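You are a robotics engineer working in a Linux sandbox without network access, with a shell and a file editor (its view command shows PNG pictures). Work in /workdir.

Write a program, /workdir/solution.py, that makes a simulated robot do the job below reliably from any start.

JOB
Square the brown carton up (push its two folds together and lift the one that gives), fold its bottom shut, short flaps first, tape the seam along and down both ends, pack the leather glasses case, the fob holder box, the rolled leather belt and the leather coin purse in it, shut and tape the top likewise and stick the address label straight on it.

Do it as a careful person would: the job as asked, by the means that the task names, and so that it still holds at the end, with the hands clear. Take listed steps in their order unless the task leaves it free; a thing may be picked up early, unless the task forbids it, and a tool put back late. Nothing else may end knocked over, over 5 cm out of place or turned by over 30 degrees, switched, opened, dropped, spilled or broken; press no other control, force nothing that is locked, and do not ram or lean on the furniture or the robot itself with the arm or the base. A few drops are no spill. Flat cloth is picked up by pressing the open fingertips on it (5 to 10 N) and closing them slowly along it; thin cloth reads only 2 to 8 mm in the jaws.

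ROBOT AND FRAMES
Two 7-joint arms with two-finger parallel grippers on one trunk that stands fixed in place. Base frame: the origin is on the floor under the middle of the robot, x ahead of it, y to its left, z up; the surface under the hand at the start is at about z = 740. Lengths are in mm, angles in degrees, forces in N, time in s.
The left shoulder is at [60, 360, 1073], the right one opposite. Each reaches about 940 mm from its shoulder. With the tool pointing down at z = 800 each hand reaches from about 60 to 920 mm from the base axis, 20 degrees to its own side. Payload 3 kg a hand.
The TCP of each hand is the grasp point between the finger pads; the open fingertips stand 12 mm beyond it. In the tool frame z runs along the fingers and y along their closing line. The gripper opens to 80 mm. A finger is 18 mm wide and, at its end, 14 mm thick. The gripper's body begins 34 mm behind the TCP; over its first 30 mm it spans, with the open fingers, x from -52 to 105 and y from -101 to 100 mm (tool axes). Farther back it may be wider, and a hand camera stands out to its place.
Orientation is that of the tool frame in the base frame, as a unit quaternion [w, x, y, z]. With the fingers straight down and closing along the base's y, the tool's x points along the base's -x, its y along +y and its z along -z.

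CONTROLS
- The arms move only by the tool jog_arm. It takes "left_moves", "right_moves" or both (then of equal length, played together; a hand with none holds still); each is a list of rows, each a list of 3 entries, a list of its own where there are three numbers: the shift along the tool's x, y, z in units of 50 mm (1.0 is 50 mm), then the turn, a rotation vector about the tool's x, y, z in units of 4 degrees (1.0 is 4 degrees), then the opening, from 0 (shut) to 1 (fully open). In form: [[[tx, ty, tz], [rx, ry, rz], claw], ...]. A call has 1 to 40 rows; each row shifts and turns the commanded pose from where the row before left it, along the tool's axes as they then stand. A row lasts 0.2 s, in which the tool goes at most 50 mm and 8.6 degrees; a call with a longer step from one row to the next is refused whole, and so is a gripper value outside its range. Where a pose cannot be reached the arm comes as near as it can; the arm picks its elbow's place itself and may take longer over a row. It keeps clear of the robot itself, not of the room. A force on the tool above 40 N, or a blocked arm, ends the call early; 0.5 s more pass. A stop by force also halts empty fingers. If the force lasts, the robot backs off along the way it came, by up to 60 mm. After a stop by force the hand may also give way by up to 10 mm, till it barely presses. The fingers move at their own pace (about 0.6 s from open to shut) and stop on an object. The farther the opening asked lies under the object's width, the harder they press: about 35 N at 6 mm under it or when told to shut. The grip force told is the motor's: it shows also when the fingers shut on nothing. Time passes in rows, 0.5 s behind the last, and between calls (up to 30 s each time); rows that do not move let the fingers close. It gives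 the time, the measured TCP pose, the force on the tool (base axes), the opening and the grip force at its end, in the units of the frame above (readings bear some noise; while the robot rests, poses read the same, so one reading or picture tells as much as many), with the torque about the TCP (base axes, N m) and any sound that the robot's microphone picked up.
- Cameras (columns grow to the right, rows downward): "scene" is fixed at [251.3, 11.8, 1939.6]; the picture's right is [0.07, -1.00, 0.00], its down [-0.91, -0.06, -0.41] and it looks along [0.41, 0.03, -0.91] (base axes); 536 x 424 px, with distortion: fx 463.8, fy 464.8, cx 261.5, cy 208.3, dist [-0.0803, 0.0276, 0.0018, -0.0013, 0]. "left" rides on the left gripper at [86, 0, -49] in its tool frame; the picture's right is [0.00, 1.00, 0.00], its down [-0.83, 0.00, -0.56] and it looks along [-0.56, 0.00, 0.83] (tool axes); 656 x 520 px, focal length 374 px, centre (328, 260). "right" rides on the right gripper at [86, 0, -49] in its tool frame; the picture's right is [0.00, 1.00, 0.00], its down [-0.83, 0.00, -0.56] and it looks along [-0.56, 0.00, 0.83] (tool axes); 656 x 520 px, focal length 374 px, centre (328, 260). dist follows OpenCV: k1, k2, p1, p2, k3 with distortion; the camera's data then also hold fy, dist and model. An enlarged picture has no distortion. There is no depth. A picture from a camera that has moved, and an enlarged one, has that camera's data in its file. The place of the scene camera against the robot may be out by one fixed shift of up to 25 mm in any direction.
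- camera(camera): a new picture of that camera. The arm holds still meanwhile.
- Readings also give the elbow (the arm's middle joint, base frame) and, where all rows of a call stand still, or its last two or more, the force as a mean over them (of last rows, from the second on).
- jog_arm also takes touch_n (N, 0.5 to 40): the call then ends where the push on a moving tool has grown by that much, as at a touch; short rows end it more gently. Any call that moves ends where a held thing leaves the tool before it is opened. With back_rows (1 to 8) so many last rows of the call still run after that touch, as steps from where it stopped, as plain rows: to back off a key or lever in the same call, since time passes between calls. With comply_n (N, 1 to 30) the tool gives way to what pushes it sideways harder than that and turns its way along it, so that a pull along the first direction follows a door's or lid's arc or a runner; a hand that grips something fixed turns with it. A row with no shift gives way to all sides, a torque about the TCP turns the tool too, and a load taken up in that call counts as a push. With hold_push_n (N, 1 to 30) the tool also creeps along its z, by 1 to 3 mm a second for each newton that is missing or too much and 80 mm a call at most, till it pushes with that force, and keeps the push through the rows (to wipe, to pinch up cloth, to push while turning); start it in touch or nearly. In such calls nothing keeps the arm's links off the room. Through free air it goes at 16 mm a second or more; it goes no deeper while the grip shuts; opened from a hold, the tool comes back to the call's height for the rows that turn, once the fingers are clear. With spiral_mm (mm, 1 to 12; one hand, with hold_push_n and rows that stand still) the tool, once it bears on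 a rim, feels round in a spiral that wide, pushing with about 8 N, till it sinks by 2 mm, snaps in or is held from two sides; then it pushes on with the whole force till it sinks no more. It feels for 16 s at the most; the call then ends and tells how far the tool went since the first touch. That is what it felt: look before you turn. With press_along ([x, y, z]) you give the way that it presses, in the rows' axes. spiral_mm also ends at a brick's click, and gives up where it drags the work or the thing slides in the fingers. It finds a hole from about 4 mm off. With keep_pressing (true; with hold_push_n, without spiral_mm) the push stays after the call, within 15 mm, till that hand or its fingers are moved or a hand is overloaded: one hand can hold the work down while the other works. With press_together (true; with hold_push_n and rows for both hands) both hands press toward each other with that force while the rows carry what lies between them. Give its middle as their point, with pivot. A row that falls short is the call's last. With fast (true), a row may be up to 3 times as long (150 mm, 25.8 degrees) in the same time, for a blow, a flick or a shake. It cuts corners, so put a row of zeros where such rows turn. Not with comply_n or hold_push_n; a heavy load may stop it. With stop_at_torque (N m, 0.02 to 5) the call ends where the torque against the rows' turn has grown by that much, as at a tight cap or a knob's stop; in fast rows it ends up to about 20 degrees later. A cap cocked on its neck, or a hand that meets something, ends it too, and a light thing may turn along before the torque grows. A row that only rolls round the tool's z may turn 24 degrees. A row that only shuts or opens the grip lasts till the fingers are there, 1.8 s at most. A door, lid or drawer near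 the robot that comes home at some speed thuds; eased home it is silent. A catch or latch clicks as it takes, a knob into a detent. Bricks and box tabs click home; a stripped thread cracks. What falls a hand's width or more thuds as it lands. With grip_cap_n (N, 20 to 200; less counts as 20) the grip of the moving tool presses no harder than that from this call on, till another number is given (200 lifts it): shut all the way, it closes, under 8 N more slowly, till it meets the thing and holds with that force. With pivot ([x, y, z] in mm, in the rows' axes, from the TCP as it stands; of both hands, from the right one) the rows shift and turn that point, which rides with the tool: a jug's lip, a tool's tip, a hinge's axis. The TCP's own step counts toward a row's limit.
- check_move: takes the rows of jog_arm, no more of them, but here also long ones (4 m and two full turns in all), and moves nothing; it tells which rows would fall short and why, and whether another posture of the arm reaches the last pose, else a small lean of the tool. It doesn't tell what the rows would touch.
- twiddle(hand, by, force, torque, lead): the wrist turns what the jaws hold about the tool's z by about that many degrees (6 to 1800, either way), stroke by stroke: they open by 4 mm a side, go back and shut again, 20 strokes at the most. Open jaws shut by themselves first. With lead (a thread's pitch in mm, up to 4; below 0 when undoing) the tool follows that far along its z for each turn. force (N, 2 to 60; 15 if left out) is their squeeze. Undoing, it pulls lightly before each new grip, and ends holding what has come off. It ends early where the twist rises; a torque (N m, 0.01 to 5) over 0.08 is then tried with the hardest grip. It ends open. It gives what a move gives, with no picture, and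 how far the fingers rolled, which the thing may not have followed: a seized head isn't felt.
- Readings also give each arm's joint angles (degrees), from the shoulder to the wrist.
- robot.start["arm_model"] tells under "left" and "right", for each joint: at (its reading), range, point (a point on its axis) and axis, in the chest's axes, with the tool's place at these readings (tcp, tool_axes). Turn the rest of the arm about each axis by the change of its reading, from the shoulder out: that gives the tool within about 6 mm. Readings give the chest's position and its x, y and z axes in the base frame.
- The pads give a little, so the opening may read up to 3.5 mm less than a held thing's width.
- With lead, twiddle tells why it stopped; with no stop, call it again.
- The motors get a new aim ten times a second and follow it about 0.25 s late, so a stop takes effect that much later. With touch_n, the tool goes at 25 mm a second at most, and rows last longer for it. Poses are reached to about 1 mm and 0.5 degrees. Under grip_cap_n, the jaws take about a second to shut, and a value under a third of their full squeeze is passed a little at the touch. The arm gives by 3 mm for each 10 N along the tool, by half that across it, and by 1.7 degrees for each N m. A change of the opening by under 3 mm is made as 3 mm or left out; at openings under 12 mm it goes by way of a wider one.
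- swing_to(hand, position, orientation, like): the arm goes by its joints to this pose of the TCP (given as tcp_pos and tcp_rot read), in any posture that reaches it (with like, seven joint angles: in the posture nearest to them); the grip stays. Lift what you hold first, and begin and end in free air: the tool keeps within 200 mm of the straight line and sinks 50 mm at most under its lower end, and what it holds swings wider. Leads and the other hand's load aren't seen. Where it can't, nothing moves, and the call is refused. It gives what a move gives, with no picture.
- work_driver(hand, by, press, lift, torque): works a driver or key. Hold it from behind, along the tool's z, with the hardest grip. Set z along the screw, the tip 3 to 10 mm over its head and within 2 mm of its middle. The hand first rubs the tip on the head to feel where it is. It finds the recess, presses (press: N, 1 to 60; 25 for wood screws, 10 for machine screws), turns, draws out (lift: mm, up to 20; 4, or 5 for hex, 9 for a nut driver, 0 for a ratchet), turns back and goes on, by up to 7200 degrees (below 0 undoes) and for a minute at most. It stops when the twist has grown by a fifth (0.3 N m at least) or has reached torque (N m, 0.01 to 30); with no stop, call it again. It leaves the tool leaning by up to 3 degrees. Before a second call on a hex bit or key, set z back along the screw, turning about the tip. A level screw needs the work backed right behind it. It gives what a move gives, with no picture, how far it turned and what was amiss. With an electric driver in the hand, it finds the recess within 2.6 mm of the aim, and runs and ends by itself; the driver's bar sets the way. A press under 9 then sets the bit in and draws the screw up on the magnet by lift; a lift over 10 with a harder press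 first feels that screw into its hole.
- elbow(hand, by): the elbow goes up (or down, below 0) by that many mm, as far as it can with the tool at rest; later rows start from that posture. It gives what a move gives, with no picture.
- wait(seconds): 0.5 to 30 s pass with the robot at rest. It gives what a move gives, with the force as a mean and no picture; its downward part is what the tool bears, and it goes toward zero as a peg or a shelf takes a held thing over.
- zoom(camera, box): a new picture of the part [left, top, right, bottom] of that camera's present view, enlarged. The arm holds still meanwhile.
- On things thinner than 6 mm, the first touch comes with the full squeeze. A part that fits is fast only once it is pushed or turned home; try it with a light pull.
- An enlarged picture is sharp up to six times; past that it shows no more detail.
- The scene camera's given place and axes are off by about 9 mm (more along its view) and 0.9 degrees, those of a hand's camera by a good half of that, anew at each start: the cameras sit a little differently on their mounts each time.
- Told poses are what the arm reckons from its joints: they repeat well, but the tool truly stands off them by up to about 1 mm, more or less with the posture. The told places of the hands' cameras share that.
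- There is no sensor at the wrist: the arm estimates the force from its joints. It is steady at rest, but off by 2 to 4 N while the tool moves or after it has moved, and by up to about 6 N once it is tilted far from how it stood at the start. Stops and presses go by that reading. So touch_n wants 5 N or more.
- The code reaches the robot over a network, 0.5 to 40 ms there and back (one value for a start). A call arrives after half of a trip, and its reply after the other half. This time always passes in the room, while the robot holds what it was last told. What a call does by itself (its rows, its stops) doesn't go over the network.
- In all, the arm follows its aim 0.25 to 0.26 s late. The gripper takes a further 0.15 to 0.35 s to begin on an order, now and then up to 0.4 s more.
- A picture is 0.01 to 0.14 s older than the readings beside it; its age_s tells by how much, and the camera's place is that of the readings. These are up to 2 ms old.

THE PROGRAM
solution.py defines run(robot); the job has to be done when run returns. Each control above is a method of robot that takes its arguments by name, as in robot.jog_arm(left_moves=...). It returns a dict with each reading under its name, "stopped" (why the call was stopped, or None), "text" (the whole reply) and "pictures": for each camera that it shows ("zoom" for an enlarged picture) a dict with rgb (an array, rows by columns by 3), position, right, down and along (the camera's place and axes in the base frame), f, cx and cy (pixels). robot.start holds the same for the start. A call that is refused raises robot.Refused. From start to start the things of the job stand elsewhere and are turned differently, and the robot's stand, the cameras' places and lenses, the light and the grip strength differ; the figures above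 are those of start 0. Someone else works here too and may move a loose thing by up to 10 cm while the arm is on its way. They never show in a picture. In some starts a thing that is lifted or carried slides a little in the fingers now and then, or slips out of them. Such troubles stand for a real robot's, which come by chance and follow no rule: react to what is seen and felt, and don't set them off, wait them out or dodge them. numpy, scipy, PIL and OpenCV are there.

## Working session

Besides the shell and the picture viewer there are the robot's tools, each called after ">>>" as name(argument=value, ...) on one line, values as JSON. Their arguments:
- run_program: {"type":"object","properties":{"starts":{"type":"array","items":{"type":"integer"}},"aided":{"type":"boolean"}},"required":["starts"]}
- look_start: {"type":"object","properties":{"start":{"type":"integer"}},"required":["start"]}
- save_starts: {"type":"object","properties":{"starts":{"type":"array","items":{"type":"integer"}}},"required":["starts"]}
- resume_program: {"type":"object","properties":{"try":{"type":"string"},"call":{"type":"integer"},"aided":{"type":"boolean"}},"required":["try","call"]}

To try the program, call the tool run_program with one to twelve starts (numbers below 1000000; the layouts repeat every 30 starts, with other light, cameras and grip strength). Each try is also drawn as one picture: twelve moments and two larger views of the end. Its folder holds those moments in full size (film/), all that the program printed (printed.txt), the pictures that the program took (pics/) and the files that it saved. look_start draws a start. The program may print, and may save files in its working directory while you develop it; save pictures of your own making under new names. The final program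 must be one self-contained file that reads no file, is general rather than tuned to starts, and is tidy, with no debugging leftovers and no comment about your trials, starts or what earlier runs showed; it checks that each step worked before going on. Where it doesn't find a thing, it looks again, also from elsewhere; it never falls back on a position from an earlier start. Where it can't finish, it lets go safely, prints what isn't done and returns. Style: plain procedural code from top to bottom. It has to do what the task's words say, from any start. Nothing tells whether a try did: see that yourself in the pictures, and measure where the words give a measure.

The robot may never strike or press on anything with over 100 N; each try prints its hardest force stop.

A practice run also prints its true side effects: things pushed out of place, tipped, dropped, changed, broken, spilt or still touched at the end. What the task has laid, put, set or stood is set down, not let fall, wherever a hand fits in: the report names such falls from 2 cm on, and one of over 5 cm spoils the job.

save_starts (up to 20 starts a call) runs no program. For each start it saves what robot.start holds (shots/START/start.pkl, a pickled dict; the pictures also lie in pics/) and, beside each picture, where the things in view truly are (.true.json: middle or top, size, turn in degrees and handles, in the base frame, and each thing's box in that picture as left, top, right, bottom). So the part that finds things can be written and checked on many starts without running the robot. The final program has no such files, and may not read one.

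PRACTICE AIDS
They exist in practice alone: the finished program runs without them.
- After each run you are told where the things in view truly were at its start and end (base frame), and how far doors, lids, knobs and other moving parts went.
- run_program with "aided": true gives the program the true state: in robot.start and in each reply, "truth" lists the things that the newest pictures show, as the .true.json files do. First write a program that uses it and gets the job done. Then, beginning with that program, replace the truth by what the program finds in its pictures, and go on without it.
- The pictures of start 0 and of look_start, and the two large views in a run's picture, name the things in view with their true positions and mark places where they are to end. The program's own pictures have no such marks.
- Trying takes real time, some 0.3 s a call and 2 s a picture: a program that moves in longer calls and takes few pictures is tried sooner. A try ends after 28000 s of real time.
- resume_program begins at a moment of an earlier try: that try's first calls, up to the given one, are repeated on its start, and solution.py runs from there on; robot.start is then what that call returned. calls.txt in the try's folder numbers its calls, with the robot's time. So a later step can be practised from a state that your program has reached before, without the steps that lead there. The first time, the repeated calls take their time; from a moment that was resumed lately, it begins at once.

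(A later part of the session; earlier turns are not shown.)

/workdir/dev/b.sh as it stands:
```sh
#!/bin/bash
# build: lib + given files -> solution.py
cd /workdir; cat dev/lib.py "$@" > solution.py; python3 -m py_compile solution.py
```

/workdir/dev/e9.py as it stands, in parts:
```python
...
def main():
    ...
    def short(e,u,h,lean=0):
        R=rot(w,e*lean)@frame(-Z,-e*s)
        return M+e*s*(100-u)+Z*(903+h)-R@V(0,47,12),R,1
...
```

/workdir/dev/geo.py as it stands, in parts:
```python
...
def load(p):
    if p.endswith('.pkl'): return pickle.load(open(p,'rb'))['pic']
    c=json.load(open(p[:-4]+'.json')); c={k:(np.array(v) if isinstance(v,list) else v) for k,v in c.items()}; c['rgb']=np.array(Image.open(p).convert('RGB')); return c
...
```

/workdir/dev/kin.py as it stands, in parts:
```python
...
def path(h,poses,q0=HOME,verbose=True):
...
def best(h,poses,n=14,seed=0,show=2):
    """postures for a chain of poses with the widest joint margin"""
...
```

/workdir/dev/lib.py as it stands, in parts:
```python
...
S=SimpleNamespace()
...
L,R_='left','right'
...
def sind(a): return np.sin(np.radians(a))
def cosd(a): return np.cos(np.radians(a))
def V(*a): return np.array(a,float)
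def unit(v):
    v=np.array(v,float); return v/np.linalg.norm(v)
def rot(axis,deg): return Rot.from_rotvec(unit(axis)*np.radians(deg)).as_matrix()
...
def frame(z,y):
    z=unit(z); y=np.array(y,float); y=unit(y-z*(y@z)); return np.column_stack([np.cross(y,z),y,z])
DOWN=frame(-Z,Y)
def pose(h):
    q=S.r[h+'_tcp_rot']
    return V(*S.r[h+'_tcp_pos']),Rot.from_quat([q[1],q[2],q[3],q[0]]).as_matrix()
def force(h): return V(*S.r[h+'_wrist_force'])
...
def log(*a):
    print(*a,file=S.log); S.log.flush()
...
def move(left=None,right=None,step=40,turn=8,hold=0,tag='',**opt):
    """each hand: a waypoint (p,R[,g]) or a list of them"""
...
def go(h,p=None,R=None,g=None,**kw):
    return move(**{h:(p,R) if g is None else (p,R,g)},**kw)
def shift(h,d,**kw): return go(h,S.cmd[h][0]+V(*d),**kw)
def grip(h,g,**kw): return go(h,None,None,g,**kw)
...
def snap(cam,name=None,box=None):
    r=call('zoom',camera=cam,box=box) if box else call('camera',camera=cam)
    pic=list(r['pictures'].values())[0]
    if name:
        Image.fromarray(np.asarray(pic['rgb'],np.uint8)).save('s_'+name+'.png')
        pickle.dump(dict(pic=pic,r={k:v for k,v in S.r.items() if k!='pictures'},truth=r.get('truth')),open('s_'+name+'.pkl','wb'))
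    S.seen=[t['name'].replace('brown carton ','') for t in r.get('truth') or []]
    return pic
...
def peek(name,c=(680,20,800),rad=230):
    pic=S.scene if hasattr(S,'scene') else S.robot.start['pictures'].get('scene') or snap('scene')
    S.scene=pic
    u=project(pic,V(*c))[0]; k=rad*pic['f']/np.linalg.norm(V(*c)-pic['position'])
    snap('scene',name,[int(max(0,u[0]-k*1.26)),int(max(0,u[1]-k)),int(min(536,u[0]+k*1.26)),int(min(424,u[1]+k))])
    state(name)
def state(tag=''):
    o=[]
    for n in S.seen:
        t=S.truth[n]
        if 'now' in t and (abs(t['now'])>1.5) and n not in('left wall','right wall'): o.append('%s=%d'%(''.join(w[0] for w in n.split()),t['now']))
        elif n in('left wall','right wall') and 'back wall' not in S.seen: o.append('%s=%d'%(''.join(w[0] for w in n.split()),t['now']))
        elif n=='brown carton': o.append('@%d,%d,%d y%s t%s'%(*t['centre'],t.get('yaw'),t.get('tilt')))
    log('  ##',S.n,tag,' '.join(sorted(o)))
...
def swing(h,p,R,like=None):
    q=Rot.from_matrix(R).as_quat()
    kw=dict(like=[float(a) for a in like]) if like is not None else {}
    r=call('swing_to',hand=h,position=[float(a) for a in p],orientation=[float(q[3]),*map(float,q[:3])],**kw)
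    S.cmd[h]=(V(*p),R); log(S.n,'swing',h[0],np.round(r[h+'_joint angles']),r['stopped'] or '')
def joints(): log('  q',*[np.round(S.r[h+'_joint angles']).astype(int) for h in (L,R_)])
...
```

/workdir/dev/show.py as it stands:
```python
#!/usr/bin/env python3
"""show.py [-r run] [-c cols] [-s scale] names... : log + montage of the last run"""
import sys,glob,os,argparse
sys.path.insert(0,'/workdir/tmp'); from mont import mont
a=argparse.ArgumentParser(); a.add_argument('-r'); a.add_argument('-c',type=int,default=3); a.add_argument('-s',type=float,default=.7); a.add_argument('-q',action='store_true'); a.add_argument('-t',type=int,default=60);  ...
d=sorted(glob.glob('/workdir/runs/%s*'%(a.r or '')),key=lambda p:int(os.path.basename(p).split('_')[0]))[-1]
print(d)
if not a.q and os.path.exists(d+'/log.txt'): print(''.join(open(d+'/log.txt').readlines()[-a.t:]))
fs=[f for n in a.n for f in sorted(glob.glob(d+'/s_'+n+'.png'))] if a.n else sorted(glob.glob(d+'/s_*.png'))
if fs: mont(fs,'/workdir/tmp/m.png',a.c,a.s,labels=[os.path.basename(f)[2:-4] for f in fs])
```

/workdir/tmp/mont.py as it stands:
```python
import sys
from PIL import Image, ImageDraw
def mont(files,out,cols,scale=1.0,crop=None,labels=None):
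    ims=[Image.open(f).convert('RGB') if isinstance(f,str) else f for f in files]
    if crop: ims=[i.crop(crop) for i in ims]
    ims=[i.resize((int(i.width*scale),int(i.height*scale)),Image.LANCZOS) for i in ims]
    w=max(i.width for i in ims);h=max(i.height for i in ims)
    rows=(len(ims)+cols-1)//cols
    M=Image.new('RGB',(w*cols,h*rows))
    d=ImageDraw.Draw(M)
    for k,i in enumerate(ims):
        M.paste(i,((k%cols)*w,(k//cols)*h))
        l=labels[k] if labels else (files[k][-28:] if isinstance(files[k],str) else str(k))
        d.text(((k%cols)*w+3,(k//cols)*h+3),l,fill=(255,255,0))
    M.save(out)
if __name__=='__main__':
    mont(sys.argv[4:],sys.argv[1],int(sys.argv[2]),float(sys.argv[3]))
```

View /workdir/tmp/m.png

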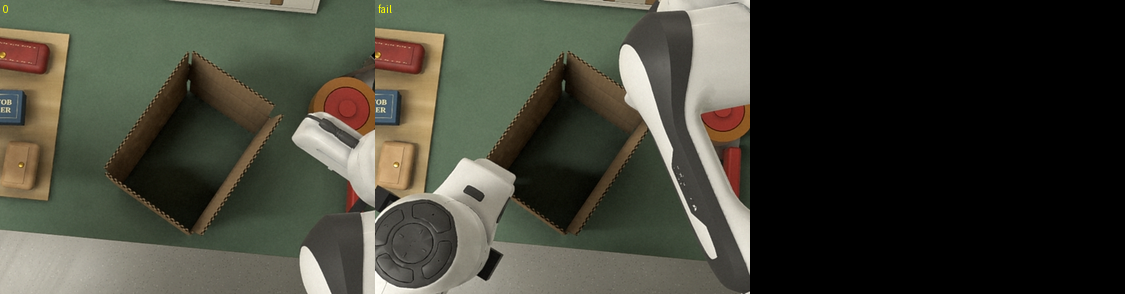

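```bash
cd /workdir; sed -i 's/R=rot(w,e\*lean)@frame(-Z,-e\*s)/R=rot(w,-e*lean)@frame(-Z,-e*s)/' dev/e9.py; dev/b.sh dev/e9.py
```

```text
(no output)
```

>>> resume_program(try="028_start27", call=106, aided=true)

```text
start 27: the program ran to its end; ended at 267 s after 36 calls; force stops 1, the hardest at 48 N; side effects: carton back bottom is still touched; picture: runs/034_start27/film.png
truly, at the start (base frame, mm): brown carton middle [730.0, 90.0, 742.0], turned -90.0 degrees; leather glasses case middle [825.0, 335.0, 761.0], turned -93.0 degrees; brown carton inside top [688.0, 90.0, 813.0], turned -90.0 degrees; fob holder box middle [730.0, 335.0, 763.0], turned -86.0 degrees; rolled leather belt middle [635.0, 385.0, 760.0], turned 120.0 degrees; leather coin purse middle [638.0, 285.0, 757.0], turned -2.0 degrees; address label middle [774.0, -405.0, 815.0], turned -90.0 degrees; brown carton right bottom flap middle [651.0, -80.0, 744.0], turned to -0.0 degrees (shut 90.0, open 0.0); brown carton back bottom flap middle [647.0, -50.0, 751.0], turned to 0.0 degrees (shut 90.0, open 0.0); red tape gun middle [740.0, -249.0, 769.0], turned 0.0 degrees; brown carton back wall middle [731.0, -50.0, 751.0], turned to 178.0 degrees (shut 90.0, open 0.0); brown carton back top flap middle [814.0, -50.0, 751.0], turned to 0.0 degrees (shut 90.0, open 0.0); brown carton left bottom flap middle [651.0, 120.0, 748.0], turned to 0.0 degrees (shut 90.0, open 0.0); brown carton front bottom flap middle [647.0, 90.0, 742.0], turned to 0.0 degrees (shut 90.0, open 0.0); label feeder middle [800.0, -405.0, 777.0], turned -90.0 degrees; order board middle [730.0, 335.0, 743.0], turned -90.0 degrees
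truly, at the end (base frame, mm): brown carton middle [694.0, 92.0, 859.0], turned 152.0 degrees; leather glasses case middle [825.0, 335.0, 761.0], turned -93.0 degrees; fob holder box middle [730.0, 335.0, 763.0], turned -86.0 degrees; rolled leather belt middle [635.0, 385.0, 760.0], turned 120.0 degrees; leather coin purse middle [638.0, 285.0, 757.0], turned -2.0 degrees; address label middle [774.0, -405.0, 815.0], turned -90.0 degrees; brown carton front bottom flap middle [694.0, 92.0, 943.0], turned to 0.9 degrees (shut 90.0, open 0.0); brown carton back bottom flap middle [638.0, -7.0, 926.0], turned to 57.5 degrees (shut 90.0, open 0.0); brown carton back wall middle [624.0, -33.0, 859.0], turned to 91.2 degrees (shut 90.0, open 0.0); brown carton left wall middle [749.0, -18.0, 859.0], turned to 88.8 degrees (shut 90.0, open 0.0); brown carton right wall middle [569.0, 78.0, 859.0], turned to 88.8 degrees (shut 90.0, open 0.0); brown carton front top flap middle [694.0, 92.0, 775.0], turned to 1.1 degrees (shut 90.0, open 0.0); brown carton right top flap middle [570.0, 77.0, 779.0], turned to 1.2 degrees (shut 90.0, open 0.0); red tape gun middle [740.0, -250.0, 769.0], turned 0.0 degrees; order board middle [730.0, 335.0, 743.0], turned -90.0 degrees; carton leaflet middle [1050.0, 20.0, 873.0], turned -90.0 degrees
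truly, parts that move: brown carton right bottom flap turns from 90 (shut) to 0 (open) degrees: -0 at the start, -0 to 105.5 on the way, 98.3 at the end; brown carton back bottom flap turns from 90 (shut) to 0 (open) degrees: 0 at the start, -8.7 to 75.3 on the way, 57.5 at the end; brown carton back wall turns from 90 (shut) to 0 (open) degrees: 178 at the start, 90 to 178 on the way, 91.2 at the end; brown carton back top flap turns from 90 (shut) to 0 (open) degrees: 0 at the start, 0 to 1.1 on the way, 0.2 at the end; brown carton left bottom flap turns from 90 (shut) to 0 (open) degrees: 0 at the start, 0 to 109.4 on the way, 86.7 at the end; brown carton front bottom flap turns from 90 (shut) to 0 (open) degrees: 0 at the start, 0 to 0.9 on the way, 0.9 at the end; brown carton left wall turns from 90 (shut) to 0 (open) degrees: 90 at the start, 87.8 to 90 on the way, 88.8 at the end; brown carton right wall turns from 90 (shut) to 0 (open) degrees: 90 at the start, 87.8 to 90 on the way, 88.8 at the end
```

```bash
cd /workdir; python3 dev/show.py
```

```text
/workdir/runs/034_start27
  ## 2 0 @708,72,859 y151.0 t90 bbf=-8 bw=90
3 swing r [ 12.   9.   0. 109.   0.  62. -48.] 
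4 swing l [  5. -14.   2. 136.   0.  58. -83.] 
[673.    9.5   0. ] [ 0.9 -0.5 -0. ]
6 start l (525 92 975) e(-0 0 0|0) F(0 1 2) o80
6 start r (816 -70 987) e(-0 0 0|0) F(1 -0 -1) o80
7 f l (540 83 972) e(-0 0 1|0) F(-0 3 2) o80
7 f r (802 -62 984) e(0 -0 1|0) F(5 -1 2) o80
8 f l (555 75 950) e(0 -0 5|1) F(0 3 7) o80
8 f r (789 -55 958) e(1 -0 5|1) F(2 -4 9) o79
9 f l (568 67 921) e(1 -1 3|1) F(1 1 5) o80
9 f r (778 -48 920) e(-1 1 2|1) F(4 -1 4) o80
10 f l (572 66 909) e(0 0 4|1) F(-1 3 8) o80
10 f r (774 -47 909) e(-0 -0 4|0) F(4 -2 6) o80
  ## 11  @708,72,859 y151.0 t90 bbf=-8 bw=91 lbf=109 rbf=105
  ## 15 1 @709,72,859 y151.0 t90 bbf=-8 bw=91 lbf=54 rbf=52
17 pre l (689 38 974) e(0 0 0|0) F(0 2 2) o80
17 pre r (645 -102 980) e(-1 0 1|0) F(1 -1 1) o0
18 hold l (689 37 909) e(1 -0 4|0) F(0 -0 7) o80
  ## 19  @700,78,859 y152.0 t90 bbf=-8 bw=91 lbf=101 rbf=97
20 f0 r (656 -82 981) e(-1 -0 0|0) F(1 -1 -0) o0
  ## 21  @700,79,859 y152.0 t90 bbf=-2 bw=91 ftf=1 lbf=101 rbf=98
22 f15 r (664 -69 978) e(-0 -1 0|0) F(1 -4 1) o0
  ## 23  @700,79,859 y152.0 t90 bbf=10 bw=91 ftf=2 lbf=102 rbf=98
24 f30 r (671 -57 971) e(-0 -1 2|0) F(0 -4 1) o0
  ## 25  @700,80,859 y152.0 t90 bbf=23 bw=92 ftf=2 lbf=102 rbf=98
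26 f42 r (675 -49 966) e(-0 -1 4|0) F(-0 -2 7) o0
  ## 27  @700,80,859 y152.0 t90 bbf=32 bw=92 ftf=2 lbf=102 rbf=98
  ## 28 2 @700,80,859 y152.0 t90 bbf=32 bw=92 ftf=2 lbf=102
30 f70 r (682 -36 945) e(0 1 5|0) F(4 0 6) o0
  ## 31  @700,80,859 y152.0 t90 bbf=57 bw=92 ftf=2 lbf=86
32 f92 r (683 -33 937) e(0 1 13|1) F(-1 -0 20) o0
  ## 33  @700,80,859 y152.0 t90 bbf=70 bw=92 ftf=2 lbf=91
34 press r (684 -34 933) e(1 1 16|2) F(-0 -1 25) o0
35  l (686 45 923) e(-3 8 -91|4) F(2 1 1) o80
    ! stopped in row 3 (right hand): the force on the tool passed its limit at 48 N (the readings are from after the []
{'left': array([ 19.,  38.,  10.,  86., -11.,  60., -85.])}
  ## 36 fail @694,93,859 y152.0 t90 bbf=57 bw=91 lbf=86
```

View /workdir/tmp/m.png

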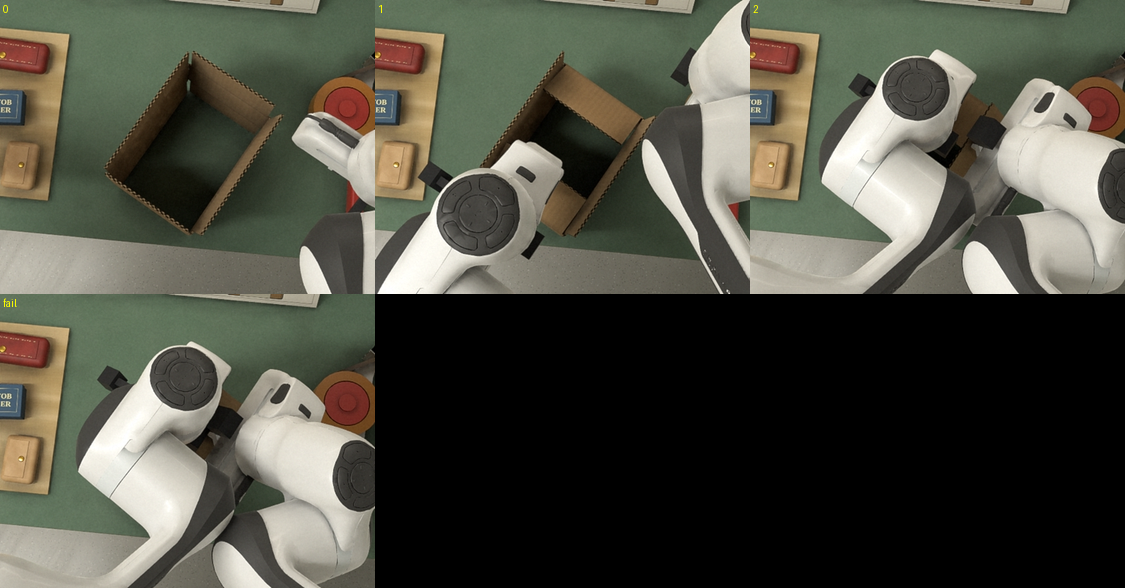

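```bash
cd /workdir; cat > dev/e9b.py <<'EOF'
def box_truth():
    t=S.truth['brown carton']; w=S.truth['back wall']
    a,b=V(*t['centre']),V(*w['centre']); s=rot(Z,t['yaw'])@X
    if s[0]<0: s=-s
    M=(a+b)/2; return V(M[0],M[1],0),s,np.cross(Z,s)
def main():
    peek('0')
    M,s,w=box_truth(); log(M,s)
    H=907
    def long(e,u,h,lean=30,ds=0):
        z=-Z*cosd(lean)-e*w*sind(lean); R=frame(z,e*s)
        return M+e*w*(70-u)+s*ds+Z*(H+h)-R@V(0,0,12),R,0
    def arc(a,r): return r*sind(a)-12*cosd(a),r*cosd(a)+8*sind(a)
    Rh=frame(-Z,s); hold=lambda h:(M+w*32+Z*(H+h+12),Rh,1)
    move(right=long(-1,*arc(48,50),ds=30),step=4,tag='f',hold=2)
    move(left=hold(95),step=15); snap('scene'); state()
    move(left=long(1,-45,110,ds=-20))
    for a,r in ((70,46),(92,42)):
        move(right=long(-1,*arc(a,r),ds=30),step=4,tag='f%d'%a,hold=2); snap('scene'); state()
    move(right=long(-1,42,0,ds=30),step=4,tag='press',hold=2)
    move(left=[long(1,-30,62,ds=-20)],tag='start')
    for a,r in ((0,62),(30,54),(50,50),(70,46),(92,42)):
        move(left=long(1,*arc(a,r),ds=-20),step=4,tag='g%d'%a,hold=2); snap('scene'); state()
    move(left=long(1,42,0,ds=-20),step=4,tag='press',hold=2)
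    peek('3')
    move(left=long(1,20,50,ds=-20),right=long(-1,20,50,ds=30),step=8); move(left=long(1,-60,120),right=long(-1,-60,120)); peek('4')
EOF
dev/b.sh dev/e9b.py; grep -n "" runs/034_start27/calls.txt | sed -n '131,137p' | cut -c1-100
```

```text
131:131 256.6 s camera
132:132 258.6 s jog_arm
133:133 258.6 s camera
134:134 258.6 s zoom
135:135 259.9 s jog_arm
136:136 262.2 s jog_arm
137:137 262.2 s camera
```

>>> resume_program(try="034_start27", call=133, aided=true)

```text
start 27: the program ran to its end; ended at 287 s after 26 calls; force stops 0; side effects: none; picture: runs/035_start27/film.png
truly, at the start (base frame, mm): brown carton middle [730.0, 90.0, 742.0], turned -90.0 degrees; leather glasses case middle [825.0, 335.0, 761.0], turned -93.0 degrees; brown carton inside top [688.0, 90.0, 813.0], turned -90.0 degrees; fob holder box middle [730.0, 335.0, 763.0], turned -86.0 degrees; rolled leather belt middle [635.0, 385.0, 760.0], turned 120.0 degrees; leather coin purse middle [638.0, 285.0, 757.0], turned -2.0 degrees; address label middle [774.0, -405.0, 815.0], turned -90.0 degrees; brown carton right bottom flap middle [651.0, -80.0, 744.0], turned to -0.0 degrees (shut 90.0, open 0.0); brown carton back bottom flap middle [647.0, -50.0, 751.0], turned to 0.0 degrees (shut 90.0, open 0.0); red tape gun middle [740.0, -249.0, 769.0], turned 0.0 degrees; brown carton back wall middle [731.0, -50.0, 751.0], turned to 178.0 degrees (shut 90.0, open 0.0); brown carton back top flap middle [814.0, -50.0, 751.0], turned to 0.0 degrees (shut 90.0, open 0.0); brown carton left bottom flap middle [651.0, 120.0, 748.0], turned to 0.0 degrees (shut 90.0, open 0.0); brown carton front bottom flap middle [647.0, 90.0, 742.0], turned to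 0.0 degrees (shut 90.0, open 0.0); label feeder middle [800.0, -405.0, 777.0], turned -90.0 degrees; order board middle [730.0, 335.0, 743.0], turned -90.0 degrees
truly, at the end (base frame, mm): brown carton middle [698.0, 82.0, 859.0], turned 151.0 degrees; leather glasses case middle [825.0, 335.0, 761.0], turned -93.0 degrees; brown carton inside top [664.0, 19.0, 901.0], turned 151.0 degrees; fob holder box middle [730.0, 335.0, 763.0], turned -86.0 degrees; rolled leather belt middle [635.0, 385.0, 760.0], turned 120.0 degrees; leather coin purse middle [638.0, 285.0, 757.0], turned -2.0 degrees; address label middle [774.0, -405.0, 815.0], turned -90.0 degrees; brown carton front bottom flap middle [686.0, 59.0, 931.0], turned to 47.5 degrees (shut 90.0, open 0.0); brown carton back bottom flap middle [638.0, -16.0, 929.0], turned to 52.6 degrees (shut 90.0, open 0.0); brown carton back wall middle [624.0, -41.0, 859.0], turned to 92.4 degrees (shut 90.0, open 0.0); brown carton left bottom flap middle [720.0, -10.0, 904.0], turned to 88.4 degrees (shut 90.0, open 0.0); brown carton right bottom flap middle [603.0, 52.0, 904.0], turned to 88.6 degrees (shut 90.0, open 0.0); brown carton left wall middle [750.0, -28.0, 859.0], turned to 87.6 degrees (shut 90.0, open 0.0); brown carton right wall middle [572.0, 70.0, 859.0], turned to 87.6 degrees (shut 90.0, open 0.0); brown carton front top flap middle [698.0, 82.0, 775.0], turned to 1.5 degrees (shut 90.0, open 0.0); brown carton back top flap middle [624.0, -40.0, 775.0], turned to 1.0 degrees (shut 90.0, open 0.0)
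truly, parts that move: brown carton right bottom flap turns from 90 (shut) to 0 (open) degrees: -0 at the start, -0 to 105.5 on the way, 88.6 at the end; brown carton back bottom flap turns from 90 (shut) to 0 (open) degrees: 0 at the start, -8.7 to 90.3 on the way, 52.6 at the end; brown carton back wall turns from 90 (shut) to 0 (open) degrees: 178 at the start, 90 to 178 on the way, 92.4 at the end; brown carton back top flap turns from 90 (shut) to 0 (open) degrees: 0 at the start, -0.5 to 2.9 on the way, 1 at the end; brown carton left bottom flap turns from 90 (shut) to 0 (open) degrees: 0 at the start, 0 to 109.4 on the way, 88.4 at the end; brown carton front bottom flap turns from 90 (shut) to 0 (open) degrees: 0 at the start, 0 to 90.3 on the way, 47.5 at the end; brown carton left wall turns from 90 (shut) to 0 (open) degrees: 90 at the start, 87.2 to 90 on the way, 87.6 at the end; brown carton right wall turns from 90 (shut) to 0 (open) degrees: 90 at the start, 87.2 to 90 on the way, 87.6 at the end
```

```bash
cd /workdir; python3 dev/show.py
```

```text
/workdir/runs/035_start27
  ## 1 0 @700,80,859 y152.0 t90 bbf=32 bw=92 ftf=2 lbf=102
[664.  18.   0.] [ 0.9 -0.5 -0. ]
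2 f r (670 -40 956) e(2 -2 -0|1) F(3 -5 6) o0
  ## 4  @700,83,859 y151.0 t90 bbf=42 bw=92 ftf=3 lbf=83
6 f70 r (674 -28 942) e(1 1 1|0) F(2 -2 11) o0
  ## 7  @700,83,859 y151.0 t90 bbf=61 bw=92 lbf=86 rbf=88
8 f92 r (675 -26 924) e(1 0 0|0) F(4 -2 9) o0
  ## 9  @698,81,859 y151.0 t90 bbf=89 btf=2 bw=92 lbf=89 rbf=89
10 press r (676 -25 924) e(1 1 6|0) F(0 -2 18) o0
11 start l (696 119 976) e(-0 -2 -3|1) F(1 -1 2) o0
12 g0 l (688 104 976) e(-0 -2 -3|1) F(2 0 2) o0
  ## 13  @698,81,859 y151.0 t90 bbf=90 btf=2 bw=92 lbf=90 rbf=90
14 g30 l (675 81 967) e(1 1 -2|0) F(4 6 4) o0
  ## 15  @698,80,859 y151.0 t90 bbf=90 btf=2 bw=92 fbf=25 lbf=90 rbf=90
16 g50 l (668 67 955) e(-0 -1 -0|0) F(0 4 6) o0
  ## 17  @698,81,859 y151.0 t90 bbf=90 btf=2 bw=92 fbf=45 lbf=90 rbf=90
18 g70 l (663 58 942) e(-1 -2 2|0) F(1 2 10) o0
  ## 19  @698,81,859 y151.0 t90 bbf=90 btf=2 bw=92 fbf=62 lbf=90 rbf=90
20 g92 l (661 54 924) e(-1 -3 1|0) F(1 -1 8) o0
  ## 21  @698,82,859 y151.0 t90 bbf=90 bw=92 fbf=88 lbf=90 rbf=90
22 press l (660 54 923) e(-2 -3 6|0) F(-5 1 18) o0
  ## 23 3 @699,82,859 y151.0 t90 bbf=90 bw=92 fbf=90 lbf=90 rbf=90
  ## 26 4 @698,82,859 y151.0 t90 bbf=52 bw=92 fbf=47 lbf=88 rbf=88
```

View /workdir/tmp/m.png

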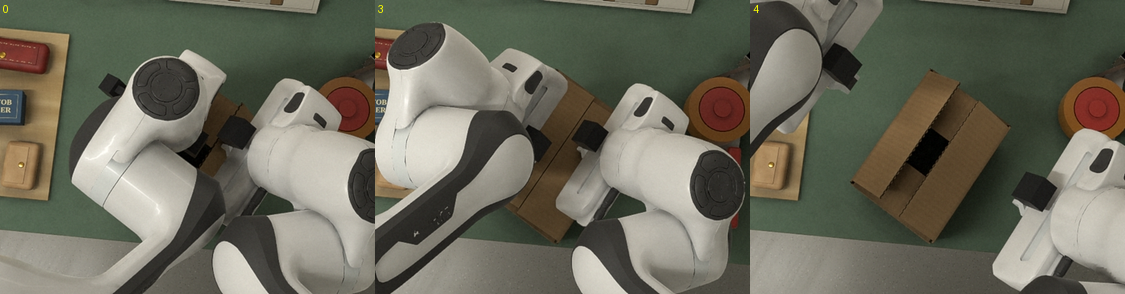

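```bash
cd /workdir
ls runs/004_start27 runs/019_start27 runs/020_start27 runs/018_start27| head -80; ls tmp; sed -n '/^def run(robot)/,$p' runs/019_start27/solution.py
```

```text
runs/004_start27:
calls.txt
film
film.png
pics
printed.txt
solution.py

runs/018_start27:
calls.txt
film
film.png
log.txt
pics
printed.txt
s_0.pkl
s_0.png
s_2.pkl
s_2.png
s_3.pkl
s_3.png
s_4.pkl
s_4.png
solution.py

runs/019_start27:
calls.txt
film
film.png
log.txt
pics
printed.txt
s_1.pkl
s_1.png
s_2.pkl
s_2.png
s_3_640.pkl
s_3_640.png
s_3_700.pkl
s_3_700.png
s_3_760.pkl
s_3_760.png
s_3_800.pkl
s_3_800.png
s_4.pkl
s_4.png
solution.py

runs/020_start27:
calls.txt
film
film.png
log.txt
pics
printed.txt
s_1a.pkl
s_1a.png
s_1b.pkl
s_1b.png
s_2a.pkl
s_2a.png
s_2b.pkl
s_2b.png
solution.py
k1.py
m.png
m1.png
m2.png
mont.py
def run(robot):
    begin(robot)
    t=S.truth['red tape gun']; G=rot(Z,t['yaw']); c=V(*t['centre'])
    p,R=c+G@GP,G@GR
    move(right=[(p-R[:,2]*90,R,.6),(p,R)],left=[(V(600,400,1000),DOWN,0),(V(730,150,800),rot(X,-35)@rot(Z,90)@DOWN)],tag='at')
    grip(R_,0,hold=3,tag='grip'); call('wait',seconds=1); log(force(R_))
    shift(R_,[0,0,60],step=15,hold=3,tag='lift'); peek('1',(750,-250,800),200); gun('lift')
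    shift(L,[0,0,-50],touch_n=10,tag='pin'); shift(L,[0,0,-3],tag='pin')
    tr=-X
    shift(R_,[0,0,140])
    go(R_,*gun_pose((820,-70,790),tr,-10),tag='up',hold=3); peek('2',(750,-50,800),200); gun('up')
    go(R_,*gun_pose((820,-70,750),tr,-10),tag='touch',touch_n=6); gun('touch')
    z=S.cmd[R_][0][2]-gun_pose((820,-70,0),tr,-10)[0][2]-1; log('z',z)
    for x in (800,760,700,640):
        go(R_,*gun_pose((x,-70,z),tr,-10),step=8,tag='roll',hold=2); peek('3_%d'%x,(750,-50,780),160); gun(x)
    go(R_,*gun_pose((620,-70,z+50),tr,-10),step=8,tag='lift',hold=2); peek('4',(700,-50,780),160); gun('l')
```

```bash
cd /workdir; ls runs/004_start27/pics; python3 - <<'EOF'
import sys,glob; sys.path.insert(0,'tmp')
from mont import mont
fs=sorted(glob.glob('runs/004_start27/pics/*.png'))
mont(fs,'tmp/m.png',5,.42,labels=[f.split('/')[-1][:-4] for f in fs])
EOF
```

```text
000_left.json
000_left.png
000_right.json
000_right.png
000_scene.json
000_scene.png
002_right.json
002_right.png
003_zoom.json
003_zoom.png
004_zoom.json
004_zoom.png
005_zoom.json
005_zoom.png
006_zoom.json
006_zoom.png
007_zoom.json
007_zoom.png
010_right.json
010_right.png
012_right.json
012_right.png
014_right.json
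014_right.png
015_zoom.json
015_zoom.png
```

View /workdir/tmp/m.png

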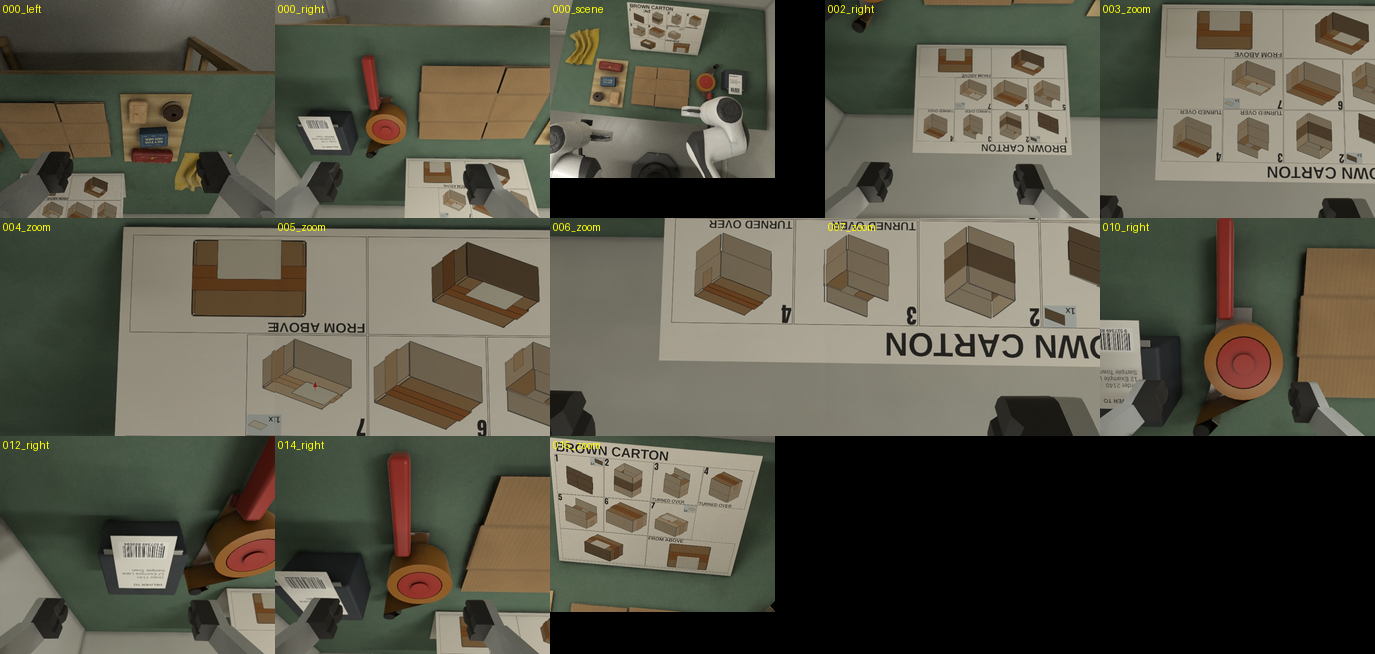

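```bash
cd /workdir; python3 - <<'EOF'
from PIL import Image, ImageEnhance
import numpy as np
def c(f,b,s):
    im=Image.open('runs/004_start27/pics/'+f).crop(b); a=(np.asarray(im)/255.)**.55
    return Image.fromarray((a*255).astype('uint8')).resize((int(im.width*s),int(im.height*s)),Image.LANCZOS)
a=c('010_right.png',(180,150,470,520),1.6); b=c('012_right.png',(400,150,656,420),2.1)
m=Image.new('RGB',(a.width+b.width,600)); m.paste(a,(0,0)); m.paste(b,(a.width,0)); m.save('tmp/m.png')
EOF
python3 -c "
import json
for t in json.load(open('/workdir/shots/27/pics/000_right.true.json'))['things']: 
    if 'carton' not in t['name'] or t['name']=='brown carton' or 'inside' in t['name']: print(t)"
```

```text
{'name': 'brown carton', 'centre': [730.0, 90.0, 742.0], 'size': [200.0, 96.0, 4.0], 'yaw': -90.0, 'tilt': 0, 'foot_top_z': [740.0, 743.0]}
{'name': 'leather glasses case', 'centre': [825.0, 335.0, 761.0], 'size': [145.0, 52.0, 30.0], 'yaw': -93.0, 'tilt': 0, 'foot_top_z': [746.0, 776.0]}
{'name': 'brown carton inside', 'top': [688.0, 90.0, 813.0], 'size': [188.0, 128.0], 'yaw': -90.0}
{'name': 'fob holder box', 'centre': [730.0, 335.0, 763.0], 'size': [88.0, 55.0, 34.0], 'yaw': -86.0, 'tilt': 0, 'foot_top_z': [746.0, 780.0]}
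{'name': 'rolled leather belt', 'centre': [635.0, 385.0, 760.0], 'size': [58.0, 58.0, 28.0], 'yaw': 120.0, 'tilt': 0, 'foot_top_z': [746.0, 774.0]}
{'name': 'leather coin purse', 'centre': [638.0, 285.0, 757.0], 'size': [78.0, 54.0, 22.0], 'yaw': -2.0, 'tilt': 0, 'foot_top_z': [746.0, 768.0]}
{'name': 'address label', 'centre': [774.0, -405.0, 815.0], 'size': [76.0, 114.0, 0.0], 'yaw': -90.0, 'tilt': 0, 'foot_top_z': [814.0, 816.0], 'box': [55, 278, 159, 357]}
{'name': 'red tape gun', 'centre': [740.0, -249.0, 769.0], 'size': [307.0, 125.0, 58.0], 'yaw': 0.0, 'tilt': 0, 'foot_top_z': [740.0, 798.0], 'handles': [[646.0, -267.0, 769.0]], 'box': [206, 131, 314, 378]}
{'name': 'label feeder', 'centre': [800.0, -405.0, 777.0], 'size': [120.0, 118.0, 75.0], 'yaw': -90.0, 'tilt': 0, 'foot_top_z': [740.0, 815.0], 'box': [50, 263, 199, 371]}
{'name': 'order board', 'centre': [730.0, 335.0, 743.0], 'size': [200.0, 290.0, 6.0], 'yaw': -90.0, 'tilt': 0, 'foot_top_z': [740.0, 746.0], 'box': [617, 280, 656, 345]}
```

View /workdir/tmp/m.png

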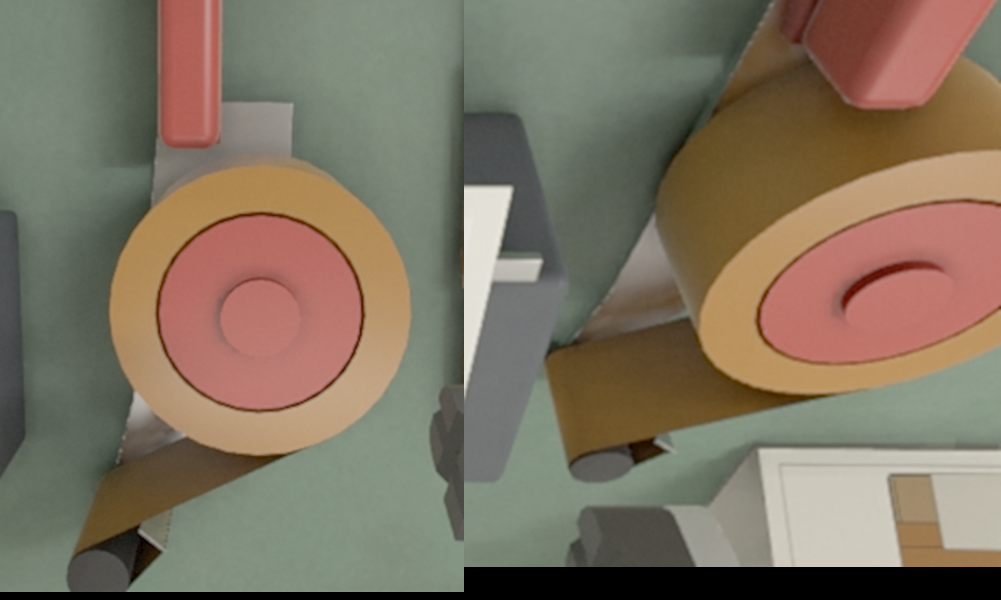

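```bash
cd /workdir; cat > tmp/k2.py <<'EOF'
import sys; sys.path.insert(0,'dev')
from lib import *; from kin import *
ROLLER=V(142,-51,0)
def gp(roller,travel,th,GR,GP):
    a=np.radians(th); x=-Z*np.cos(a)+travel*np.sin(a); y=-Z*np.sin(a)-travel*np.cos(a)
    G=np.column_stack([x,y,np.cross(x,y)])
    return V(*roller)+G@(GP-ROLLER),G@GR
for sy in (1,-1):
  for gam in (10,25):
    GR=frame((sind(gam),0,-cosd(gam)),sy*Y); GP=V(-36,-18,0)
    for sa in (-30,0):
      for top in (911,847):
        s=rot(Z,sa)@X; M=V(665,15,0); c=V(735,-255,769)
        ps=[(c+GP,GR),(c+GP+Z*200,GR),gp(M+s*140+Z*(top+60),-s,5,GR,GP),gp(M+s*116+Z*(top-50),-s,15,GR,GP),gp(M+s*100+Z*(top+12),-s,0,GR,GP),gp(M-s*100+Z*(top+12),-s,-30,GR,GP),gp(M-s*116+Z*(top-50),-s,-50,GR,GP),gp(M-s*116+Z*(top-50),-s,-15,GR,GP)]
        q0=np.array([10,10,1,115,0,50,10 if sy>0 else -170.])
        q,e=ik('right',*ps[0],q0)
        o=path('right',ps,q,False)
        print(sy,gam,sa,top,'err',[int(x[1]) for x in o],'marg',[int(x[2]) for x in o],np.round(o[3][0]).astype(int),np.round(o[6][0]).astype(int))
EOF
python3 tmp/k2.py
```

```text
1 10 -30 911 err [0, 0, 0, 0, 0, 0, 83, 32] marg [51, 55, 48, 50, 61, 5, 0, 0] [-2 43 20 82 96 44 68] [ 19  13  30 132 164  46 -55]
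1 10 -30 847 err [0, 0, 0, 0, 0, 0, 73, 29] marg [51, 55, 56, 49, 58, 2, 0, 0] [-3 50 23 81 97 43 62] [  9  25  40 132 164  54 -64]
1 10 0 911 err [0, 0, 22, 25, 0, 0, 0, 0] marg [51, 55, 1, 6, 31, 31, 4, 12] [ -3  83  66  34  16  64 102] [-54  95  90 153  30 -20   7]
1 10 0 847 err [0, 0, 16, 31, 1550, 1224, 1197, 1178] marg [51, 55, -8, -8, -21, 0, 0, 0] [ 4 91 63 19 17 70 99] [ -8  53  45  68 164 -33 119]
1 25 -30 911 err [0, 0, 0, 0, 0, 26, 182, 50] marg [28, 32, 27, 30, 43, 0, 0, 0] [ 9 41  6 79 80 45 87] [ 94  14 -42 127 164  31 -54]
1 25 -30 847 err [0, 0, 0, 0, 0, 38, 193, 89] marg [28, 32, 35, 37, 52, 0, 0, 0] [ 6 47 11 78 81 43 81] [ 88  22 -35 128 164  39 -49]
1 25 0 911 err [0, 0, 39, 43, 0, 0, 49, 0] marg [28, 32, 4, 4, 23, 29, 0, 7] [ -1  78  57  31   9  70 109] [-46  78  87 156  12 -33  37]
1 25 0 847 err [0, 0, 30, 47, 1272, 1350, 611, 874] marg [28, 32, -8, -8, -21, 0, 0, 0] [  6  86  51  18  14  74 106] [-63  99  72 142 164  27 119]
-1 10 -30 911 err [0, 0, 0, 0, 0, 0, 83, 29] marg [53, 49, 52, 42, 48, 5, 0, 0] [ -24   57   57   83   68   25 -109] [  57   11   -7  131  164   44 -209]
-1 10 -30 847 err [0, 0, 0, 0, 0, 0, 90, 52] marg [53, 49, 46, 34, 41, 3, 0, 0] [ -24   64   57   82   68   25 -115] [  82   22  -31  132  164   54 -209]
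-1 10 0 911 err [0, 0, 20, 24, 0, 0, 0, 0] marg [53, 49, 5, 6, 25, 25, 10, 14] [ -4  85  73  34   8  64 -76] [ -54   88   82  155   -1  -19 -144]
-1 10 0 847 err [0, 0, 14, 29, 1661, 2283, 1002, 958] marg [53, 49, -7, -7, -21, -21, -21, -21] [  3  92  71  19   9  69 -80] [-164  -99  129    6  108   80  119]
-1 25 -30 911 err [0, 0, 0, 0, 0, 28, 79, 0] marg [29, 34, 54, 50, 52, 0, 0, 6] [-14  48  41  81  54  31 -86] [ 133   68  -82  125  164   27 -153]
-1 25 -30 847 err [0, 0, 0, 0, 0, 119, 325, 236] marg [29, 34, 56, 44, 47, 0, 0, 0] [-15  55  42  80  54  29 -92] [ 40  35  20 138  19 -33 -67]
-1 25 0 911 err [0, 0, 39, 43, 0, 0, 43, 0] marg [29, 34, 6, 6, 34, 25, 0, 8] [ -2  79  61  34   6  69 -70] [ -45   68   82  157   -3  -33 -124]
-1 25 0 847 err [0, 0, 29, 45, 1454, 1452, 200, 282] marg [29, 34, -9, -9, -21, 0, 0, 0] [  5  87  59  17   6  74 -73] [ 137   99  -73  155 -164   91 -136]
```

```bash
cd /workdir; cat > tmp/k2.py <<'EOF'
import sys; sys.path.insert(0,'dev')
from lib import *; from kin import *
ROLLER=V(142,-51,0)
def gp(roller,travel,th,GR,GP):
    a=np.radians(th); x=-Z*np.cos(a)+travel*np.sin(a); y=-Z*np.sin(a)-travel*np.cos(a)
    G=np.column_stack([x,y,np.cross(x,y)])
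    return V(*roller)+G@(GP-ROLLER),G@GR
for sy in (-1,):
  for gam in (15,28):
    GR=frame((sind(gam),0,-cosd(gam)),sy*Y); GP=V(-36,-18,0)
    for sa,M in ((-29,V(661,20,0)),(-15,V(660,15,0)),(-15,V(660,-30,0)),(0,V(645,-20,0)),(-29,V(700,20,0))):
      for top in (911,):
        s=rot(Z,sa)@X
        ps=[gp(M+s*140+Z*(top+60),-s,5,GR,GP),gp(M+s*116+Z*(top-50),-s,10,GR,GP),gp(M+s*100+Z*(top+12),-s,0,GR,GP),gp(M-s*100+Z*(top+12),-s,-30,GR,GP),gp(M-s*116+Z*(top-50),-s,-50,GR,GP),gp(M-s*116+Z*(top-50),-s,-15,GR,GP)]
        print(sy,gam,sa,M); best('right',ps,n=10)
EOF
time python3 tmp/k2.py
```

```text
-1 15 -29 [661.  20.   0.]
  r err 82 marg 0 [  -2   34   24   81   80   38 -102] -> [  89   15  -50  124  147   37 -161] elb [ 299 -337 1294]
  r err 85 marg 0 [-23  44  55  83  56  25 -95] -> [  83   13  -44  124  147   36 -163] elb [ 319 -394 1269]
-1 15 -15 [660.  15.   0.]
  r err 0 marg 6 [-13  52  48  65  44  44 -88] -> [ -72  -22  103  132  129   59 -147] elb [ 350 -363 1223]
  r err 39 marg 0 [ 22  45 -15  62  91  65 -96] -> [  40    6   -6  129  124   44 -158] elb [ 326 -275 1242]
-1 15 -15 [660. -30.   0.]
  r err 17 marg 0 [ -2  43  19  67  70  57 -96] -> [ -18    4   48  134  119   45 -159] elb [ 332 -341 1253]
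  r err 27 marg 0 [ 21  43 -19  66  93  70 -98] -> [  31    3   -1  134  120   47 -158] elb [ 323 -287 1252]
-1 15 0 [645. -20.   0.]
  r err 0 marg 9 [-11  74  74  42   5  64 -75] -> [ -59   69   92  142   24    4 -116] elb [ 379 -343 1140]
  r err 0 marg 7 [  5  60  19  38  60  74 -87] -> [ -15    3   38  135   99   60 -153] elb [ 369 -308 1165]
-1 15 -29 [700.  20.   0.]
  r err 56 marg 0 [ -1  42  24  69  72  38 -95] -> [  89   23  -54  119  143   40 -152] elb [ 328 -332 1257]
  r err 72 marg 0 [ 22  41 -14  69  95  51 -97] -> [  94   25  -59  119  144   42 -150] elb [ 314 -277 1260]
-1 28 -29 [661.  20.   0.]
  r err 0 marg 2 [ 38  37 -34  77  88  56 -87] -> [ 118   44  -82  124  133   40 -120] elb [ 279 -246 1286]
  r err 21 marg 0 [ -1  34  22  79  57  38 -81] -> [ 118   43  -81  123  133   39 -121] elb [ 299 -331 1293]
-1 28 -15 [660.  15.   0.]
  r err 65 marg 0 [ 30  49 -31  55  87  71 -84] -> [  69    6  -30  127  115   29 -145] elb [ 329 -256 1225]
  r err 76 marg 0 [  3  47  20  56  49  56 -79] -> [  12    6   29  126  114   25 -149] elb [ 342 -315 1232]
-1 28 -15 [660. -30.   0.]
  r err 0 marg 3 [  0  44  19  61  52  59 -83] -> [ -61  -12   93  133  113   40 -142] elb [ 335 -334 1246]
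  r err 64 marg 0 [ 20  44 -17  59  76  69 -87] -> [  18    1   17  132  111   30 -147] elb [ 328 -289 1245]
-1 28 0 [645. -20.   0.]
  r none
-1 28 -29 [700.  20.   0.]
  r err 0 marg 0 [ 15  41  -2  63  67  48 -80] -> [ 107   40  -74  117  130   38 -123] elb [ 322 -292 1255]
  r err 182 marg 0 [-25  67  76  67 -21  34 -43] -> [  7  25  28 125 -27 -28 -13] elb [ 365 -413 1177]
real	0m3.486s
user	0m3.657s
sys	0m0.020s
```

```bash
cd /workdir; cat > dev/tp.py <<'EOF'
ROLLER=V(142,-51,0)
def box_truth():
    t=S.truth['brown carton']; w=S.truth['back wall']
    a,b=V(*t['centre']),V(*w['centre']); s=rot(Z,t['yaw'])@X
    if s[0]<0: s=-s
    M=(a+b)/2; return V(M[0],M[1],0),s,np.cross(Z,s)
def gun_fit(tag=''):
    t=S.truth['red tape gun']; p,R=pose(R_)
    c=R.T@(V(*t['centre'])-p); d=c-R.T@(V(*t['handles'][0])-p)
    x=unit(d*[1,0,1]); y=-Y; G=np.column_stack([x,y,np.cross(x,y)])
    S.GR=G.T; S.GP=-G.T@c
    log('  gun',tag,'gam %.1f'%np.degrees(np.arctan2(x[2],x[0])),S.GP,'d',d,'F',force(R_),'T',S.r['right_torque'])
def gun_pose(roller,travel,th):
    a=np.radians(th); x=-Z*np.cos(a)+travel*np.sin(a); y=-Z*np.sin(a)-travel*np.cos(a)
    G=np.column_stack([x,y,np.cross(x,y)])
    return V(*roller)+G@(S.GP-ROLLER),G@S.GR
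def tapes():
    for n in S.seen:
        if 'tape' in n and n!='red tape gun': log('   ',S.truth[n])
EOF
cat > dev/e10.py <<'EOF'
def main():
    peek('0',rad=330)
    M,s,w=box_truth(); log(M,s)
    t=S.truth['red tape gun']; G=rot(Z,t['yaw']); c=V(*t['centre'])
    GR=frame((sind(25),0,-cosd(25)),-Y); p,R=c+G@V(-38,-18,0),G@GR
    move(left=(V(560,250,1050),DOWN,.8),right=(V(640,-260,1020),rot(Z,90)@DOWN,.6))
    swing(R_,p-R[:,2]*150,R,[10,10,1,115,0,50,-170])
    Rh=frame(-Z,w); hold=lambda h:(M-s*70+Z*(911+h+12),Rh,.8)
    move(left=hold(70),right=(p-R[:,2]*60,R)); move(left=hold(0),right=(p,R),step=8,tag='at')
    move(left=hold(-4),step=8,tag='hold',hold=2)
    grip(R_,0,hold=3,tag='grip'); snap('right','g0'); gun_fit('0')
    shift(R_,[0,0,60],step=10,hold=3,tag='lift'); snap('right','g1'); gun_fit('1'); peek('1',rad=330)
    shift(R_,[0,-30,190]); 
    go(R_,*gun_pose(M+s*150-w*120+Z*900,-s,0),tag='up',hold=3); snap('right','g2'); gun_fit('2'); joints()
    go(R_,*gun_pose(M+s*140+Z*861,-s,0),tag='front',hold=3);  snap('right'); gun_fit('3'); joints(); peek('2',rad=330)
EOF
dev/b.sh dev/tp.py dev/e10.py
```

```text
(no output)
```

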